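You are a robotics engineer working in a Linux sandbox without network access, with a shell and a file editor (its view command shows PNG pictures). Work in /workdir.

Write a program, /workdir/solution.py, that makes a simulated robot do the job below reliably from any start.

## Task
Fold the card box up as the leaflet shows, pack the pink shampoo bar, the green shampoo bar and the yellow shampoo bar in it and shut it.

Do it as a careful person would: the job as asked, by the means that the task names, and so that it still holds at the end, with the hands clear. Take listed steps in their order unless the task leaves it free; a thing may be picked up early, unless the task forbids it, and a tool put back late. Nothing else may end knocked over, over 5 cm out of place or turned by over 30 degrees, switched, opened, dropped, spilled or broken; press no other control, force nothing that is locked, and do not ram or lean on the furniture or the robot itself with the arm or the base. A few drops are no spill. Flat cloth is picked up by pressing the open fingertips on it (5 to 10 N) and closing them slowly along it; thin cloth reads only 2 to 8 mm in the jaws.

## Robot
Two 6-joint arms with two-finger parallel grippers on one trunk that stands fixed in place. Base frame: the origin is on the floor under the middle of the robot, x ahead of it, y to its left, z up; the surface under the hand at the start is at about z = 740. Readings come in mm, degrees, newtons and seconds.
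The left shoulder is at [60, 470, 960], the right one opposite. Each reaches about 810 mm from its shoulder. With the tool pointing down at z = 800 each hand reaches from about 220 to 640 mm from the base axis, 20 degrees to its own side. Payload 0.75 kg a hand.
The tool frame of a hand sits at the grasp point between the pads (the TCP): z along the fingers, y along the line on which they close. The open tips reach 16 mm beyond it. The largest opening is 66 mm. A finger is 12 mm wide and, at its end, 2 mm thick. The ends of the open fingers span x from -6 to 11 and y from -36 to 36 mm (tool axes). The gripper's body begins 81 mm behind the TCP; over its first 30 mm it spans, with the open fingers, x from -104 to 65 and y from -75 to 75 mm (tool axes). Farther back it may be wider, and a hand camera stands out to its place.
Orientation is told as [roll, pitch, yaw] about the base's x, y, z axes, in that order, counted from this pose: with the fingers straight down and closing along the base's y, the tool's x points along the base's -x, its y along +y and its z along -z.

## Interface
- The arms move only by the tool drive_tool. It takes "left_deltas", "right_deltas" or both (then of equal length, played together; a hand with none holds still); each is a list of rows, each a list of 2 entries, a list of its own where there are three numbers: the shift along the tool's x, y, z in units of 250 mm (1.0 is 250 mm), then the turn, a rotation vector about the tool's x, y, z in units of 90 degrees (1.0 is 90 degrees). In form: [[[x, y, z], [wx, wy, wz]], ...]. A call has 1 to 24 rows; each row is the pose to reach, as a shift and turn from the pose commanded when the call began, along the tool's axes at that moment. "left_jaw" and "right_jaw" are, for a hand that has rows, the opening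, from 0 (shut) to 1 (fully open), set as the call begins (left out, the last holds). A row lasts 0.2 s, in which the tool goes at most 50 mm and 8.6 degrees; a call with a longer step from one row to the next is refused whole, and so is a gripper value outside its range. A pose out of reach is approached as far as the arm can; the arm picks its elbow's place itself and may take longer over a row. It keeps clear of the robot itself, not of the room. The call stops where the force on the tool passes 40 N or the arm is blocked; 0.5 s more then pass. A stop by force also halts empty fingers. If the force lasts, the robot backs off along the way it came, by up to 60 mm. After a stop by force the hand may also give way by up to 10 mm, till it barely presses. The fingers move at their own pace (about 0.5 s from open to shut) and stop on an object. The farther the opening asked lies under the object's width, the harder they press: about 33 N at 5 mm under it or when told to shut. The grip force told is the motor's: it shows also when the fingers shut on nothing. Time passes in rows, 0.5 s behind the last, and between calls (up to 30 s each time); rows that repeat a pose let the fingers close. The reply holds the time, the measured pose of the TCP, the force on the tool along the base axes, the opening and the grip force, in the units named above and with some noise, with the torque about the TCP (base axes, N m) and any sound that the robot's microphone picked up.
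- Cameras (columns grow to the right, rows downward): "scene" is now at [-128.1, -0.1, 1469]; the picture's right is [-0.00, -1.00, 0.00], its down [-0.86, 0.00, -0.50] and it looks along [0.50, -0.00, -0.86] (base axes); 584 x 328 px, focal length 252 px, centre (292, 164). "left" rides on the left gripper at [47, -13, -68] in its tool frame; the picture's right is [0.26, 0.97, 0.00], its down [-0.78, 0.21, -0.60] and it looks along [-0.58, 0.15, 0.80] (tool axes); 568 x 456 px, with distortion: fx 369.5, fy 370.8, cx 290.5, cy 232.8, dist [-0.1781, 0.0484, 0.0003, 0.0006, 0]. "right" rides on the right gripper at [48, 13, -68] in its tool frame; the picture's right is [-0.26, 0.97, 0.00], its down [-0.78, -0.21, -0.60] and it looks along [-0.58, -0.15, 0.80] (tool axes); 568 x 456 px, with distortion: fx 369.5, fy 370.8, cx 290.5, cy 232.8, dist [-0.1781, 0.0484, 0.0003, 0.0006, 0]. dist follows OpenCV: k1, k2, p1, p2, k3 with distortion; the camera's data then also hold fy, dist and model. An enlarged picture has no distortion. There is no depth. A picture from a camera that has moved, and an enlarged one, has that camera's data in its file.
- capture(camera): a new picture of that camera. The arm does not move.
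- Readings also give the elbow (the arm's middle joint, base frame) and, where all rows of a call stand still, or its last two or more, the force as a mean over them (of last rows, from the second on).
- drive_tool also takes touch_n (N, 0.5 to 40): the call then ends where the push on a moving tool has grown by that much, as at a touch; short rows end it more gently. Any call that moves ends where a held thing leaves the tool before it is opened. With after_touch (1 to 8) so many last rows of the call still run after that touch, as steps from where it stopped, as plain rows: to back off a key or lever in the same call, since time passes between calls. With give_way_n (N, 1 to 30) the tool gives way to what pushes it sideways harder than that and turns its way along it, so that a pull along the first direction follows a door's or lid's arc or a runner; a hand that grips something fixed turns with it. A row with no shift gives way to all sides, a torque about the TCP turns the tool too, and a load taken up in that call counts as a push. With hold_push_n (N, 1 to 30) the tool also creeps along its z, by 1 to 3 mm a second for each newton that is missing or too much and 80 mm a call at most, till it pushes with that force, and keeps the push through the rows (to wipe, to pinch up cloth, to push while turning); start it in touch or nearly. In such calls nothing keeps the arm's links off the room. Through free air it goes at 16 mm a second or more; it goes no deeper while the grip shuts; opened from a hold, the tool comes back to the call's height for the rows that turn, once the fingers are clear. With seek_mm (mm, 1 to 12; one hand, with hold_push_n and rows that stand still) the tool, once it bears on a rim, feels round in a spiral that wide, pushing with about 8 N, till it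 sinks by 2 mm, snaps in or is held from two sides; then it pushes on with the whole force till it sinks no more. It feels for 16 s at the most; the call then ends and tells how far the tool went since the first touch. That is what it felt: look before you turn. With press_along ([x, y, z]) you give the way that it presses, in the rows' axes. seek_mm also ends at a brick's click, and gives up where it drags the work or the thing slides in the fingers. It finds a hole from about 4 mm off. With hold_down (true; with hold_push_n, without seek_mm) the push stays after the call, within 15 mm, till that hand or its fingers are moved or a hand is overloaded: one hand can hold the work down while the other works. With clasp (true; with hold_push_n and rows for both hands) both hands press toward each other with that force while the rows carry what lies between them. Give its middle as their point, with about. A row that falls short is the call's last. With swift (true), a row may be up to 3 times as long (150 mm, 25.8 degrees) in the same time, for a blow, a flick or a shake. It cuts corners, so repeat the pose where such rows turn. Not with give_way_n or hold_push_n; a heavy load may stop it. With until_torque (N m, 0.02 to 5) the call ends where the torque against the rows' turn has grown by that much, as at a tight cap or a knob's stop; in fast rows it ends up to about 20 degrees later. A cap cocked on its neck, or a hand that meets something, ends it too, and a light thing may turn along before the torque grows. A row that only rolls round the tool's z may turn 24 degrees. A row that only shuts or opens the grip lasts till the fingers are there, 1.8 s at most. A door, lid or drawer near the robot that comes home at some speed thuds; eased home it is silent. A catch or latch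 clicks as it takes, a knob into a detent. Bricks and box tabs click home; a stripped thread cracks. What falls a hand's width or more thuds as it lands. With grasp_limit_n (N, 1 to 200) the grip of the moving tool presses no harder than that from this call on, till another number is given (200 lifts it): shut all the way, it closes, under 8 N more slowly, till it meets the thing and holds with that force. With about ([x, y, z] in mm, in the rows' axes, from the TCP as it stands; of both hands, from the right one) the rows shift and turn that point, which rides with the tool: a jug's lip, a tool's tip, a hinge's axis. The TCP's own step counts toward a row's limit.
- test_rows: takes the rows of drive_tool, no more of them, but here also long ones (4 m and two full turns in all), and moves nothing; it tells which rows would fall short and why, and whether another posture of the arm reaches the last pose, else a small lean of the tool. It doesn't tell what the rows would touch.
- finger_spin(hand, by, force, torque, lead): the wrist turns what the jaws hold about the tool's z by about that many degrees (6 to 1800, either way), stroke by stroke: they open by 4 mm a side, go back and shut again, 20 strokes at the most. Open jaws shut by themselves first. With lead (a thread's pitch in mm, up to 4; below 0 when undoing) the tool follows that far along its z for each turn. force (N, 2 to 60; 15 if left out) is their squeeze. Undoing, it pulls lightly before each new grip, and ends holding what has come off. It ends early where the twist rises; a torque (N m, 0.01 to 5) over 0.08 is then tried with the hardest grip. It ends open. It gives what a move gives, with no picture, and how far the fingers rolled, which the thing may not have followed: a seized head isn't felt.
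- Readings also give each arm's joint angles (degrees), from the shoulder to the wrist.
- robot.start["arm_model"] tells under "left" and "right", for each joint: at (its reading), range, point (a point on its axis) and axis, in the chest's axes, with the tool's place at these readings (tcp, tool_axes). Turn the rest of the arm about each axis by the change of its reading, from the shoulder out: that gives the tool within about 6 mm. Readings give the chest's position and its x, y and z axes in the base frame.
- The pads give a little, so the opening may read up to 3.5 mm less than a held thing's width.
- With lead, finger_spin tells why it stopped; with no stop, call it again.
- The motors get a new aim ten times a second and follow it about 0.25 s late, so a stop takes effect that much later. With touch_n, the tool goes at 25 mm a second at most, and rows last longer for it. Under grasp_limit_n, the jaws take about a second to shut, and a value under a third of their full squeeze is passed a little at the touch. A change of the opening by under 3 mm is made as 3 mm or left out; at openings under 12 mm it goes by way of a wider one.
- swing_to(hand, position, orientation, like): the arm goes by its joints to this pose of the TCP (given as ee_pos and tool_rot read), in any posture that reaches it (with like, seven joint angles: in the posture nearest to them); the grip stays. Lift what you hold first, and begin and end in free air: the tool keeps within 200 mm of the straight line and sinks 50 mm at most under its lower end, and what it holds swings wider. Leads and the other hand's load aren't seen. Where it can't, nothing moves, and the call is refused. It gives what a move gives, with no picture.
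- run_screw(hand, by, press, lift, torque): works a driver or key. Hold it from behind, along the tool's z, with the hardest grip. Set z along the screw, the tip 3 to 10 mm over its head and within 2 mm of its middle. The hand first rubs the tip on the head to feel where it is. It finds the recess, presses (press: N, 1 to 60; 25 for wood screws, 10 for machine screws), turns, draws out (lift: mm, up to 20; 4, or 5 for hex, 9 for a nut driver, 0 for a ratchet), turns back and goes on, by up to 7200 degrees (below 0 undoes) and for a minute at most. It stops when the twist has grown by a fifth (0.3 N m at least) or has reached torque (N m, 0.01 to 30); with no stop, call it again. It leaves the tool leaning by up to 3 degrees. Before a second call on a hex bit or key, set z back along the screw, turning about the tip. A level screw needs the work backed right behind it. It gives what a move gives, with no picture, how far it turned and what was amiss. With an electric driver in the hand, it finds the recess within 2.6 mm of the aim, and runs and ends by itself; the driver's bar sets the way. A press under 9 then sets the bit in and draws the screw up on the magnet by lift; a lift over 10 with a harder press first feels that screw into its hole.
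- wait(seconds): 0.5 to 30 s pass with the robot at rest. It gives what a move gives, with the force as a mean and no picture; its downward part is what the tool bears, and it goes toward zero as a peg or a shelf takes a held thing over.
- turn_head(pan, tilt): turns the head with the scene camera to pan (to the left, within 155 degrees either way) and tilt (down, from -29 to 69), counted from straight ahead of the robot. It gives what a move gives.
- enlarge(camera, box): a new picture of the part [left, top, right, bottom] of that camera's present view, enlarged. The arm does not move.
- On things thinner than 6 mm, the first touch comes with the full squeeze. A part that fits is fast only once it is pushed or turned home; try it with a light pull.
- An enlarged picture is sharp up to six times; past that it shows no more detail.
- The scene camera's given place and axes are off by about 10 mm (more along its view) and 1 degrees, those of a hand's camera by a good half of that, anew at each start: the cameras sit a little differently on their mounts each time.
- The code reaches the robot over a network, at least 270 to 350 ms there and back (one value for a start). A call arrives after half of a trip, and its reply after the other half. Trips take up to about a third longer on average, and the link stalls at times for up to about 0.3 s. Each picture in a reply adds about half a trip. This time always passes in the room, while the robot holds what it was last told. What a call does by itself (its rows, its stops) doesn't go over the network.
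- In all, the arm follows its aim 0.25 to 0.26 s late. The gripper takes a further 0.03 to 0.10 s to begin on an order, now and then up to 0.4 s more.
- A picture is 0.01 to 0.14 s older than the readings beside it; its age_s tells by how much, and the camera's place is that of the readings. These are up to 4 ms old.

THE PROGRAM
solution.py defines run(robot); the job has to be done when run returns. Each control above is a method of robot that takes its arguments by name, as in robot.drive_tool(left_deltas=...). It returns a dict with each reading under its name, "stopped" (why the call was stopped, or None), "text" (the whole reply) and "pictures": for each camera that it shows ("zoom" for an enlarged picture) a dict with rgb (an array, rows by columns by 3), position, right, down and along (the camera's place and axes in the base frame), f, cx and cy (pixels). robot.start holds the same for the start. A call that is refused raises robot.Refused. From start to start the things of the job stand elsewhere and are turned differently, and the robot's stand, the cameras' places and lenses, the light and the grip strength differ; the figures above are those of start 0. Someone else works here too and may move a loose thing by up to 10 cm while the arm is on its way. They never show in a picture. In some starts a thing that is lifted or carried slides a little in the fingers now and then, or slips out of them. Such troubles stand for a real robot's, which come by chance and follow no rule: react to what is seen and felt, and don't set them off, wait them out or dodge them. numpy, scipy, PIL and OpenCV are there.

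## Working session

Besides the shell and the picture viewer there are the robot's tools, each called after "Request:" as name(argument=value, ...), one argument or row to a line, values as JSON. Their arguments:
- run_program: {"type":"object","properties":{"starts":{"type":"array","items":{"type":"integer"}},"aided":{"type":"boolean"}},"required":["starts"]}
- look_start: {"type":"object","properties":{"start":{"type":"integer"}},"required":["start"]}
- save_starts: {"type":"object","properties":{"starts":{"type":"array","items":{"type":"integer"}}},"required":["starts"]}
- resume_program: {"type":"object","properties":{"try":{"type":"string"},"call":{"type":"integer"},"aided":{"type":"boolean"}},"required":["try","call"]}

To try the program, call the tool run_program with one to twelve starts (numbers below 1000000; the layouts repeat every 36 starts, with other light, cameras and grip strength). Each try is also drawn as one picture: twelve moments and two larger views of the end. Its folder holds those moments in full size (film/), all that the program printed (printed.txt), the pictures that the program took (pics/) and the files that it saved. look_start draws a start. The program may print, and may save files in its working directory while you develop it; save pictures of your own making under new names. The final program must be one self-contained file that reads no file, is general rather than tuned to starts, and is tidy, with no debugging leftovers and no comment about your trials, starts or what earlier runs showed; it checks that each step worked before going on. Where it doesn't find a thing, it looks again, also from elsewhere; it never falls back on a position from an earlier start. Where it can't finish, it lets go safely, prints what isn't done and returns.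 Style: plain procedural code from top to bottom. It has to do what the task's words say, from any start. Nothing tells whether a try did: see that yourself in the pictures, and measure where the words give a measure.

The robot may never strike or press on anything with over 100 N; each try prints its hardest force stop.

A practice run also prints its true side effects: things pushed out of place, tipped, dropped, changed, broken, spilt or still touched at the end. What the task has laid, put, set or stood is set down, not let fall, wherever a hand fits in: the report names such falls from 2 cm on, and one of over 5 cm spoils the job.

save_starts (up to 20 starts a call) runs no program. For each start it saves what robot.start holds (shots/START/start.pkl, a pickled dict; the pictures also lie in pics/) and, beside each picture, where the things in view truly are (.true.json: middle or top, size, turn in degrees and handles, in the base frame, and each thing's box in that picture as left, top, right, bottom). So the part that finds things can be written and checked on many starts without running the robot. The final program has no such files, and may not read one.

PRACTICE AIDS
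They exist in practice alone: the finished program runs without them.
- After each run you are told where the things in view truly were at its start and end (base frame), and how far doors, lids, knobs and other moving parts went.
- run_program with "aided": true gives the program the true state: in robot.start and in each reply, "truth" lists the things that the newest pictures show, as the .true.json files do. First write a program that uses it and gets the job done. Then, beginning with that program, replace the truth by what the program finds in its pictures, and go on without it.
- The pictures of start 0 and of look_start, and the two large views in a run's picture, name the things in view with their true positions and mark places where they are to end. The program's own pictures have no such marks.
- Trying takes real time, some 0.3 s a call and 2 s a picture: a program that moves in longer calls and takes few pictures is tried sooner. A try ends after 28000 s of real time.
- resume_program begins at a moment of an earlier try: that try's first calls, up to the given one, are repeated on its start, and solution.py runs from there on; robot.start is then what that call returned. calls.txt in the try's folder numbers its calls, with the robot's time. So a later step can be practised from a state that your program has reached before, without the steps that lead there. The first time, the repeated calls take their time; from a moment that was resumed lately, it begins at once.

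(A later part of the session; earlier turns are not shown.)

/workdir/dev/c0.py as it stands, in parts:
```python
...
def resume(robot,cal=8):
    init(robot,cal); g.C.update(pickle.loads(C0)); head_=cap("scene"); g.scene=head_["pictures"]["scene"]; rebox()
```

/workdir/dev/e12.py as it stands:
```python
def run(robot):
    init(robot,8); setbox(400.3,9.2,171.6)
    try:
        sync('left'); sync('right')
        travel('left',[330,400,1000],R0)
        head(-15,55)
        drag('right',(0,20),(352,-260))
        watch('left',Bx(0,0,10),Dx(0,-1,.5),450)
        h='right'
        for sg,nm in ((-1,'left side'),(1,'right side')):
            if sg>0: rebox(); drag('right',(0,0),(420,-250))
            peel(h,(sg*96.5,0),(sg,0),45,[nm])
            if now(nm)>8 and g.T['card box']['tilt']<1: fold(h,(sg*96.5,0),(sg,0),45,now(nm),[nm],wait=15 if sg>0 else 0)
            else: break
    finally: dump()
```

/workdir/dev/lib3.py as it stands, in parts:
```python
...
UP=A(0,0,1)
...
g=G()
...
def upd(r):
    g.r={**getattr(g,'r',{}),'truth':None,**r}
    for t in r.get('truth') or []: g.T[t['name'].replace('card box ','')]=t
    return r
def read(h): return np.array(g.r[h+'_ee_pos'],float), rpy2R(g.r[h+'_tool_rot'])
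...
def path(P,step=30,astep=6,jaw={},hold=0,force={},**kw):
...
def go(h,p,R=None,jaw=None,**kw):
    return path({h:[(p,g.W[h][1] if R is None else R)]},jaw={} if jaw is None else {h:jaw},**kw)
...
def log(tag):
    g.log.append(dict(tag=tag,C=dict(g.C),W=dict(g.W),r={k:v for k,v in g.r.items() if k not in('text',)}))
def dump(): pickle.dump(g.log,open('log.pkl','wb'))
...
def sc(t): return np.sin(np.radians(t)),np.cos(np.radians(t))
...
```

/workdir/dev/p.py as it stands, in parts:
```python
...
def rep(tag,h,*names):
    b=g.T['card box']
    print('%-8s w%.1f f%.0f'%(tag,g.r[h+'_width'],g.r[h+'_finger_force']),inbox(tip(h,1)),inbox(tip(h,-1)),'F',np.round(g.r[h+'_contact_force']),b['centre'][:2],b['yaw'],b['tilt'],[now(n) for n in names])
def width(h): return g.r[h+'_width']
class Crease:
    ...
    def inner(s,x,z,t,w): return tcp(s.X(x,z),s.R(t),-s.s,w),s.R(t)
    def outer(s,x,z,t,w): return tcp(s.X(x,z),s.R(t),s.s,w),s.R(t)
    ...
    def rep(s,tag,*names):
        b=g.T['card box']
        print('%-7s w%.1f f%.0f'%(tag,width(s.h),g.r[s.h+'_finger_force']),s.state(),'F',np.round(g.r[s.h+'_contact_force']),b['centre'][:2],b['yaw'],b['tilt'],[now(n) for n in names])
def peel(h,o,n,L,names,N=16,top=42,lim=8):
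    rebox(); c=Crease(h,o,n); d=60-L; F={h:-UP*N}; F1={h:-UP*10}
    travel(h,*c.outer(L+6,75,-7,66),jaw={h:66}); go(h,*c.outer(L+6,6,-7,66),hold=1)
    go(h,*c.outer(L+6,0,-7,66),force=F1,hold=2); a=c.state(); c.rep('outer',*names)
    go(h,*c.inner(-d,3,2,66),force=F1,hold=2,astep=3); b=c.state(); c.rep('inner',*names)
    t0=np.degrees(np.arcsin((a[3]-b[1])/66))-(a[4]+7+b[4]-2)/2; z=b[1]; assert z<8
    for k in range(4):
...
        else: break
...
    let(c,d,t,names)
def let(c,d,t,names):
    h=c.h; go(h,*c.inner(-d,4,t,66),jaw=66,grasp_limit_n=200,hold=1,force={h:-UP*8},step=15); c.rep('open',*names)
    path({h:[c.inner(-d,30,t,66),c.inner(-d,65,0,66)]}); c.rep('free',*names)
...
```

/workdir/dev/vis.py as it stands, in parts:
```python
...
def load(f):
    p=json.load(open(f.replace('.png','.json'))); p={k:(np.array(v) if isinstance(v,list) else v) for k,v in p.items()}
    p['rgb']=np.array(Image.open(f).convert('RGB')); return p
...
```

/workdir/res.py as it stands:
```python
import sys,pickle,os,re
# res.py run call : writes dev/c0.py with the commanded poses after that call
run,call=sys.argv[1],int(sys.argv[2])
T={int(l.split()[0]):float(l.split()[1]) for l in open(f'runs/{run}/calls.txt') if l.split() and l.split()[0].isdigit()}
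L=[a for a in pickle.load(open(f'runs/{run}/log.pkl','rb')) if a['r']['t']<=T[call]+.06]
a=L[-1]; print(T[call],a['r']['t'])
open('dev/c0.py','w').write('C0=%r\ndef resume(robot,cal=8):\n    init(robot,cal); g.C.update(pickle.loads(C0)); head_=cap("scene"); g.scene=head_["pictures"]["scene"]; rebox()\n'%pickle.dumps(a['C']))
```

```bash
cd /workdir; python3 - <<'E'
s=open('/workdir/dev/p.py').read()
i=s.index("    go(h,*c.inner(-d,z,t0,66),force={h:-UP*14}"); j=s.index('def let')
s=s[:i]+'''    for k in range(4):
        go(h,*c.inner(-d,z,t0-.15,66),force={h:-UP*14},hold=2,astep=4); c.rep('both',*names)
        go(h,*c.inner(-d,z,t0-.15,61),jaw=0,hold=8,force={h:-UP*14},grasp_limit_n=lim); c.rep('close',*names); w0=width(h)
        for t in (15,28,top):
            go(h,*c.inner(-d,z,t,width(h)-1),force=F,astep=1.5); c.rep('t%d'%t,*names)
            if g.r[h+'_finger_force']<2 or width(h)<w0-3-t*.25: break
        else: break
        go(h,*c.inner(-d,z,t,66),jaw=66,force={h:-UP*10},hold=1)
    let(c,d,t,names)
'''+s[j:]
open('/workdir/dev/p.py','w').write(s)
E
cat dev/lib3.py dev/p.py dev/e12.py > solution.py
```

```text
(no output)
```

Request:
run_program(
  starts=[8],
  aided=true,
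)

```text
start 8: the program ran to its end; ended at 194 s after 79 calls; force stops 0; side effects: none; picture: runs/033_start8/film.png
truly, at the start (base frame, mm): card box middle [400.0, 9.0, 741.0], turned 172.0 degrees; shampoo bar middle [300.0, 353.0, 759.0], turned -102.0 degrees; card box inside top [400.0, 7.0, 743.0], turned 172.0 degrees; shampoo bar middle [386.0, 325.0, 759.0], turned -116.0 degrees; shampoo bar middle [471.0, 297.0, 759.0], turned -105.0 degrees; card box right side middle [282.0, 26.0, 741.0], turned to 0.0 degrees (shut 90.0, open 0.0); card box right back ear middle [269.0, -66.0, 741.0], turned to 0.0 degrees (shut 90.0, open 0.0); card box right front ear middle [297.0, 122.0, 741.0], turned to -0.0 degrees (shut 90.0, open 0.0); drying board middle [386.0, 325.0, 744.0], turned -108.0 degrees; card box back wall middle [387.0, -84.0, 741.0], turned to -0.0 degrees (shut 90.0, open 0.0); card box front wall middle [414.0, 102.0, 741.0], turned to -0.0 degrees (shut 90.0, open 0.0); card box right lid wing middle [265.0, -159.0, 741.0], turned to 0.0 degrees (shut 90.0, open 0.0); card box wall top middle [418.0, 128.0, 741.0], turned to -0.0 degrees (shut 90.0, open 0.0); card box inner wall middle [422.0, 153.0, 741.0], turned to 0.0 degrees (shut 90.0, open 0.0); card box lid middle [374.0, -172.0, 741.0], turned to 0.0 degrees (shut 90.0, open 0.0); card box left side middle [518.0, -8.0, 741.0], turned to 0.0 degrees (shut 90.0, open 0.0)
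truly, at the end (base frame, mm): card box middle [420.0, -243.0, 742.0], turned 167.0 degrees; shampoo bar middle [300.0, 353.0, 759.0], turned -102.0 degrees; card box inside top [419.0, -245.0, 743.0], turned 167.0 degrees; shampoo bar middle [386.0, 325.0, 759.0], turned -116.0 degrees; shampoo bar middle [471.0, 297.0, 759.0], turned -105.0 degrees; card box right side middle [306.0, -218.0, 752.0], turned to 27.6 degrees (shut 90.0, open 0.0); card box right back ear middle [286.0, -309.0, 752.0], turned to 0.3 degrees (shut 90.0, open 0.0); card box right front ear middle [327.0, -123.0, 752.0], turned to 0.4 degrees (shut 90.0, open 0.0); card box back wall middle [399.0, -335.0, 742.0], turned to 0.0 degrees (shut 90.0, open 0.0); card box front wall middle [440.0, -151.0, 742.0], turned to 0.0 degrees (shut 90.0, open 0.0); card box wall top middle [446.0, -126.0, 742.0], turned to 0.0 degrees (shut 90.0, open 0.0); card box right lid wing middle [273.0, -401.0, 742.0], turned to 0.3 degrees (shut 90.0, open 0.0); card box inner wall middle [451.0, -101.0, 742.0], turned to 0.0 degrees (shut 90.0, open 0.0); card box lid middle [380.0, -422.0, 742.0], turned to -0.0 degrees (shut 90.0, open 0.0); card box left side middle [528.0, -267.0, 759.0], turned to 50.8 degrees (shut 90.0, open 0.0); card box left back ear middle [507.0, -358.0, 759.0], turned to 0.3 degrees (shut 90.0, open 0.0)
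truly, parts that move: card box right side turns from 90 (shut) to 0 (open) degrees: 0 at the start, 0 to 61.4 on the way, 27.6 at the end; card box right back ear turns from 90 (shut) to 0 (open) degrees: 0 at the start, 0 to 0.3 on the way, 0.3 at the end; card box right front ear turns from 90 (shut) to 0 (open) degrees: -0 at the start, -0 to 0.5 on the way, 0.4 at the end; card box back wall turns from 90 (shut) to 0 (open) degrees: -0 at the start, -0 to 0.1 on the way, 0 at the end; card box front wall turns from 90 (shut) to 0 (open) degrees: -0 at the start, -0 to 0.5 on the way, 0 at the end; card box right lid wing turns from 90 (shut) to 0 (open) degrees: 0 at the start, 0 to 0.3 on the way, 0.3 at the end; card box wall top turns from 90 (shut) to 0 (open) degrees: -0 at the start, -0 to -0 on the way, 0 at the end; card box inner wall turns from 90 (shut) to 0 (open) degrees: 0 at the start, 0 to 0 on the way, 0 at the end
9]
w20     w20.1 f1 [-37.5  11.9 -19.2  20.3  24.7] F [-1.  0. -5.] [316.0, -234.0] 172.0 0 [79.9]
w40     w40.2 f1 [-54.3   5.3 -17.7  21.9  24.4] F [ 6.  3. -2.] [306.0, -234.0] 172.0 0 [61.6]
w66     w64.6 f0 [-66.    3.6  -7.9  31.8  25.9] F [9. 3. 8.] [297.0, -233.0] 173.0 0 [60.6]
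top     w65.0 f0 [-85.8   3.2 -22.1  16.1  11.4] F [ 0. -3. 15.] [280.0, -230.0] 175.0 0 [60.6]
free    w66.0 f0 [-44.1  59.6  21.7  65.2   4.9] F [-1.  0. -5.] [284.0, -231.0] 174.0 0 [50.7]
dragged w0.0 f23 [-139.7    4.8    3. ] [-139.7    4.8    3. ] F [-8. -2. 12.] [419.0, -244.0, 741.0] 167.0 0 []
outer   w65.7 f0 [-14.    8.   51.2   0.   -7. ] F [-1. -2. 25.] [421.0, -244.0] 167.0 0 [0.5]
inner   w65.4 f0 [-14.8   2.7  50.5   5.1   2.1] F [-8. -6. 22.] [421.0, -244.0] 167.0 0 [0.5]
both    w65.8 f0 [-14.6   2.6  51.2  -0.2  -2.4] F [ 3.  2. 12.] [421.0, -244.0] 167.0 0 [0.5]
close   w61.5 f7 [-12.8   2.6  48.7  -0.1  -2.5] F [-8. -4. 16.] [419.0, -243.0] 167.0 0 [0.5]
t15     w59.8 f6 [-13.    3.2  44.6  19.   15.4] F [-10.  -8.  27.] [419.0, -243.0] 167.0 0 [25.4]
t28     w57.1 f8 [-13.1   3.5  37.2  30.7  28.4] F [-9. -6. 26.] [419.0, -243.0] 167.0 0 [43.4]
t42     w52.9 f5 [-12.9   4.5  26.3  40.1  42.2] F [-7. -5. 24.] [419.0, -243.0] 167.0 0 [61.4]
open    w64.8 f0 [-12.6   4.9  35.4  48.4  42.2] F [5. 5. 5.] [420.0, -243.0] 167.0 0 [27.6]
free    w65.8 f0 [-15.4  65.2  50.4  65.5   0.2] F [ 5.  5. -2.] [420.0, -243.0] 167.0 0 [27.6]
round   w25.8 f0 [ 36.3  65.9  58.1  52.2 -32.1] F [-0.  0.  3.] [420.0, -243.0] 167.0 0 [27.6]
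touch   w0.0 f0 [ 47.8  57.9  47.8  57.9 -31.8] F [-0.  2.  0.] [420.0, -243.0] 167.0 0 [27.6]
align   w0.0 f0 [ 36.7  74.5  36.7  74.5 -32.3] F [-1. -3. -2.] [420.0, -243.0] 167.0 0 [27.6]
hard    w0.0 f0 [ 36.6  74.7  36.6  74.7 -32.3] F [-1. -3. -1.] [420.0, -243.0] 167.0 0 [27.6]
125     w0.0 f0 [ 9.5 68.9  9.5 68.9 34.7] F [-7. -3.  2.] [420.0, -243.0] 167.0 0 [27.6]
w20     w19.9 f0 [-13.   63.8   5.1  72.   24.4] F [ 7.  4. -3.] [420.0, -243.0] 167.0 0 [27.6]
w40     w40.0 f0 [-30.7  54.6   5.8  71.1  24.3] F [-7. -3.  1.] [420.0, -243.0] 167.0 0 [27.6]
w66     w66.0 f0 [-55.   43.6   5.1  71.   24.6] F [-7. -4.  1.] [420.0, -243.0] 167.0 0 [27.6]
top     w66.0 f0 [-69.4  42.4  -4.6  54.9  10.9] F [ 8.  4. -4.] [420.0, -243.0] 167.0 0 [27.6]
waited  w66.0 f0 [-68.1  43.3  -3.3  55.7  10.8] F [ 4.  3. -3.] [420.0, -243.0] 167.0 0 [27.6]
free    w66.0 f0 [-17.6 105.1  48.1 111.3   5.4] F [-0. -2. -4.] [420.0, -243.0] 167.0 0 [27.6]
```

```bash
cd /workdir; head -28 $(ls -d runs/* | tail -1)/printed.txt
```

```text
dragged w0.0 f26 [ 11.3 296.    2.7] [ 11.3 296.    2.7] F [4. 6. 3.] [361.0, -237.0, 741.0] 171.0 0 []
outer   w65.2 f0 [-14.6   8.8  50.2   0.9  -7. ] F [-5. -3. 21.] [361.0, -238.0] 171.0 0 [0.4]
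inner   w66.0 f0 [-16.1   3.3  49.9   5.2   1.6] F [6. 3. 7.] [361.0, -238.0] 171.0 0 [0.4]
both    w66.0 f0 [-15.9   3.3  50.1   0.7  -2.3] F [-8. -3. 20.] [361.0, -238.0] 171.0 0 [0.4]
close   w58.3 f5 [-14.5   3.6  43.7   1.3  -2.3] F [ 4.  2. 15.] [362.0, -239.0] 171.0 0 [0.5]
t15     w56.9 f5 [-15.2   3.6  39.8  18.3  15. ] F [ 6.  3. 12.] [362.0, -239.0] 171.0 0 [23.4]
t28     w35.5 f0 [-12.8   3.7  18.7  20.   27.4] F [-1. -1.  8.] [365.0, -239.0] 171.0 0 [12.1]
both    w65.8 f0 [-14.2   3.3  51.5   0.6  -2.4] F [-10.  -4.  22.] [362.0, -239.0] 171.0 0 [12.1]
close   w56.5 f6 [-12.8   3.3  43.7   1.3  -2.1] F [ 1.  1. 15.] [363.0, -239.0] 171.0 0 [12.2]
t15     w53.4 f6 [-12.4   3.7  39.2  17.7  15.2] F [ 7.  3. 11.] [363.0, -239.0] 171.0 0 [35.1]
t28     w47.5 f6 [-11.3   4.1  30.7  26.3  27.8] F [ 7.  1. 13.] [360.0, -239.0] 171.0 0 [47.2]
t42     w41.2 f6 [-11.    4.   19.6  31.5  42. ] F [ 2.  1. 21.] [353.0, -239.0] 170.0 0 [55.4]
both    w66.0 f0 [-11.9   3.4  54.    0.8  -2.3] F [-6. -5. 20.] [350.0, -239.0] 171.0 0 [23.3]
close   w41.7 f3 [-10.9   3.3  30.8   0.9  -3.2] F [-3.  0. 19.] [351.0, -239.0] 171.0 0 [22.7]
t15     w37.6 f9 [-11.6   3.6  24.7  13.4  15.1] F [ 9.  5. 11.] [351.0, -239.0] 171.0 0 [41.7]
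t28     w37.2 f7 [-13.2   4.   19.7  21.4  27.9] F [ 8.  4. 10.] [351.0, -239.0] 170.0 0 [55.2]
t42     w36.8 f5 [-14.3   3.8  13.   28.5  42.2] F [ 2.  1. 23.] [350.0, -239.0] 170.0 0 [70.0]
open    w65.1 f0 [-15.    4.   33.6  47.3  41.7] F [-3. -1.  6.] [350.0, -239.0] 170.0 0 [34.2]
free    w65.7 f0 [-14.4  64.2  51.3  64.3   0.1] F [-7. -4.  1.] [350.0, -239.0] 170.0 0 [34.2]
round   w25.6 f0 [ 10.3  17.9  32.    4.2 -32.2] F [13.  4. -4.] [350.0, -239.0] 170.0 0 [34.2]
touch   w5.1 f10 [ 17.7  18.5  22.   15.8 -32.3] F [6. 2. 2.] [355.0, -238.0] 170.0 0 [45.1]
align   w2.2 f11 [ 14.5  23.5  16.4  22.3 -32.1] F [12.  5. -5.] [355.0, -238.0] 170.0 1 [55.8]
hard    w1.9 f33 [ 14.4  23.4  16.   22.4 -32.1] F [13.  4. -4.] [355.0, -238.0] 170.0 1 [55.9]
125     w1.9 f33 [-17.9  18.8 -16.3  19.9  34.5] F [2. 1. 4.] [349.0, -239.0] 169.0 0 [123.9]
w20     w20.1 f1 [-37.5  11.9 -19.2  20.3  24.7] F [-1.  0. -5.] [316.0, -234.0] 172.0 0 [79.9]
w40     w40.2 f1 [-54.3   5.3 -17.7  21.9  24.4] F [ 6.  3. -2.] [306.0, -234.0] 172.0 0 [61.6]
w66     w64.6 f0 [-66.    3.6  -7.9  31.8  25.9] F [9. 3. 8.] [297.0, -233.0] 173.0 0 [60.6]
top     w65.0 f0 [-85.8   3.2 -22.1  16.1  11.4] F [ 0. -3. 15.] [280.0, -230.0] 175.0 0 [60.6]
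```

```bash
cd /workdir
python3 - <<'E'
import pickle
L=pickle.load(open('runs/026_start8/log.pkl','rb'))
T={float(l.split()[1]):int(l.split()[0]) for l in open('runs/026_start8/calls.txt') if l.split()[0].isdigit()}
for a in L:
    t=[x for x in a['r']['truth'] or [] if x['name']=='card box left side']
    if t and t[0]['now']>70: print(T.get(a['r']['t']),a['r']['t'],t[0]['now'])
E
```

```text
35 68.5 82.6
36 72.0 142.2
37 74.6 75.0
38 76.3 74.9
39 81.9 74.9
40 83.2 74.9
41 84.4 74.9
42 86.0 74.5
43 87.5 74.5
44 89.9 74.5
45 95.6 74.5
46 97.9 74.5
47 99.2 74.5
48 100.6 74.5
49 104.1 74.5
50 106.0 74.5
51 107.7 74.5
52 109.3 74.5
53 111.0 74.5
54 112.2 74.5
55 114.3 74.5
56 116.0 74.5
57 117.7 74.5
58 119.0 74.5
59 120.8 74.5
60 122.5 74.5
61 124.1 74.5
62 125.3 74.5
63 127.0 74.5
64 130.9 74.5
65 133.7 74.5
66 135.5 74.4
67 137.5 74.4
68 141.8 74.4
```

```bash
cd /workdir; python3 res.py 026_start8 36
cat > dev/e13.py <<'E'
def run(robot):
    resume(robot); h='right'; names=['left side']
    try:
        c=Crease(h,(-96.5,38),(-1,0))
        def arc(a,r,off=0): s,co=sc(a); return r*co+off*s,1.5+r*s-off*co
        def push(a,f,k): s,co=sc(a); return c.n*(-f*co-k*s)+UP*(-f*s+k*co)
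        c.rep('start',*names)
        upd(robot.wait(seconds=20)); c.rep('waited',*names)
        def free():
            path({h:[c.outer(*arc(a,32,3),-5,66) for a in np.linspace(135,55,6)]},hold=1); c.rep('free',*names)
        free()
        for k in (10,16,22):
            path({h:[(*c.outer(*arc(a,32,2),-5,66),push(a,0,max(0,(a-80)/95*k))) for a in np.linspace(70,175,14)]},hold=2); c.rep('k%d'%k,*names)
            free()
    finally: dump()
E
cat dev/lib3.py dev/p.py dev/c0.py dev/e13.py > solution.py
```

```text
72.0 72.0
```

Request:
resume_program(
  try="026_start8",
  call=36,
  aided=true,
)

```text
start 8: the program ran to its end; ended at 115 s after 9 calls; force stops 1, the hardest at 47 N; side effects: bar box is still touched; picture: runs/034_start8/film.png
truly, at the start (base frame, mm): card box middle [400.0, 9.0, 741.0], turned 172.0 degrees; shampoo bar middle [300.0, 353.0, 759.0], turned -102.0 degrees; card box inside top [400.0, 7.0, 743.0], turned 172.0 degrees; shampoo bar middle [386.0, 325.0, 759.0], turned -116.0 degrees; shampoo bar middle [471.0, 297.0, 759.0], turned -105.0 degrees; card box right side middle [282.0, 26.0, 741.0], turned to 0.0 degrees (shut 90.0, open 0.0); card box right back ear middle [269.0, -66.0, 741.0], turned to 0.0 degrees (shut 90.0, open 0.0); card box right front ear middle [297.0, 122.0, 741.0], turned to -0.0 degrees (shut 90.0, open 0.0); drying board middle [386.0, 325.0, 744.0], turned -108.0 degrees; card box back wall middle [387.0, -84.0, 741.0], turned to -0.0 degrees (shut 90.0, open 0.0); card box front wall middle [414.0, 102.0, 741.0], turned to -0.0 degrees (shut 90.0, open 0.0); card box right lid wing middle [265.0, -159.0, 741.0], turned to 0.0 degrees (shut 90.0, open 0.0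); card box wall top middle [418.0, 128.0, 741.0], turned to -0.0 degrees (shut 90.0, open 0.0); card box inner wall middle [422.0, 153.0, 741.0], turned to 0.0 degrees (shut 90.0, open 0.0); card box lid middle [374.0, -172.0, 741.0], turned to 0.0 degrees (shut 90.0, open 0.0); card box left side middle [518.0, -8.0, 741.0], turned to 0.0 degrees (shut 90.0, open 0.0)
truly, at the end (base frame, mm): card box middle [348.0, -146.0, 741.0], turned 167.0 degrees; shampoo bar middle [300.0, 353.0, 759.0], turned -102.0 degrees; card box inside top [348.0, -147.0, 743.0], turned 167.0 degrees; shampoo bar middle [386.0, 325.0, 759.0], turned -116.0 degrees; shampoo bar middle [471.0, 297.0, 759.0], turned -105.0 degrees; card box left side middle [440.0, -167.0, 764.0], turned to 96.0 degrees (shut 90.0, open 0.0); card box front wall middle [370.0, -54.0, 742.0], turned to 0.0 degrees (shut 90.0, open 0.0); card box left back ear middle [437.0, -256.0, 766.0], turned to -43.4 degrees (shut 90.0, open 0.0); card box wall top middle [376.0, -29.0, 742.0], turned to 0.0 degrees (shut 90.0, open 0.0); card box right front ear middle [254.0, -24.0, 742.0], turned to 0.2 degrees (shut 90.0, open 0.0); card box inner wall middle [381.0, -4.0, 742.0], turned to 0.0 degrees (shut 90.0, open 0.0); card box right side middle [232.0, -118.0, 742.0], turned to 0.4 degrees (shut 90.0, open 0.0); card box back wall middle [326.0, -237.0, 742.0], turned to 0.0 degrees (shut 90.0, open 0.0); card box left front ear middle [479.0, -85.0, 766.0], turned to -43.3 degrees (shut 90.0, open 0.0); card box left lid wing middle [411.0, -352.0, 742.0], turned to 0.0 degrees (shut 90.0, open 0.0); card box right back ear middle [211.0, -210.0, 742.0], turned to 0.4 degrees (shut 90.0, open 0.0)
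truly, parts that move: card box right side turns from 90 (shut) to 0 (open) degrees: 0 at the start, 0 to 0.4 on the way, 0.4 at the end; card box right back ear turns from 90 (shut) to 0 (open) degrees: 0 at the start, 0 to 0.5 on the way, 0.4 at the end; card box right front ear turns from 90 (shut) to 0 (open) degrees: -0 at the start, -0 to 0.3 on the way, 0.2 at the end; card box back wall turns from 90 (shut) to 0 (open) degrees: -0 at the start, -0 to 0.2 on the way, 0 at the end; card box front wall turns from 90 (shut) to 0 (open) degrees: -0 at the start, -0 to 0.1 on the way, 0 at the end; card box right lid wing turns from 90 (shut) to 0 (open) degrees: 0 at the start, 0 to 0 on the way, 0 at the end; card box wall top turns from 90 (shut) to 0 (open) degrees: -0 at the start, -0 to -0 on the way, 0 at the end; card box inner wall turns from 90 (shut) to 0 (open) degrees: 0 at the start, 0 to 0 on the way, 0 at the end
start   w65.8 f0 [-88.3  24.1 -22.9  18.8  -4.7] F [ 1. -3. 19.] [348.0, -145.0] 167.0 0 [142.6]
waited  w66.0 f0 [-92.   18.2 -26.5  12.5  -5. ] F [ 3. -1. 14.] [348.0, -145.0] 167.0 0 [158.2]
free    w66.0 f0 [-45.3  31.6  20.4  25.6  -5.2] F [-7. -4.  2.] [348.0, -145.0] 167.0 0 [94.1]
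k10     w65.1 f0 [-95.6  18.5 -30.7  12.8  -5. ] F [-3. -5. 29.] [348.0, -145.0] 167.0 0 [160.8]
free    w66.0 f0 [-45.2  31.4  20.5  25.7  -5. ] F [-7. -5.  2.] [348.0, -145.0] 167.0 0 [95.1]
k16     w65.1 f0 [-97.   18.5 -32.1  12.9  -5. ] F [-6. -7. 35.] [348.0, -146.0] 167.0 0 [161.5]
free    w66.0 f0 [-45.3  32.5  20.5  27.   -4.8] F [-7. -4.  2.] [348.0, -146.0] 167.0 0 [95.7]
STOP stopped in row 15 (right hand): the force on the tool passed its limit at 47 N (the readings are from after the stop); the commanded pose is now the measured one
k22     w65.8 f0 [-100.3   21.4  -34.7   15.4   -5.2] F [-3. -4.  6.] [348.0, -146.0] 167.0 0 [159.2]
free    w66.0 f0 [-41.1  39.1  24.7  34.2  -4.3] F [-7. -5.  1.] [348.0, -146.0] 167.0 0 [96.0]
```

```bash
cd /workdir && ls dev runs | head -100
```

```text
dev:
c0.py
e1.py
e10.py
e11.py
e12.py
e13.py
e2.py
e3.py
e4.py
e5.py
e6.py
e7.py
e8.py
e9.py
flat.py
kin.py
lib0.py
lib1.py
lib2.py
lib3.py
p.py
vis.py

runs:
002_start1
004_start1
005_start1
006_start1
007_start1
008_start8
009_start1
010_start8
011_start8
012_start8
013_start0
013_start8
014_start8
015_start8
016_start8
017_start8
018_start8
019_start8
020_start8
021_start8
022_start8
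023_start8
024_start8
025_start8
026_start8
027_start8
028_start8
029_start8
030_start8
031_start8
032_start8
033_start8
034_start8
```

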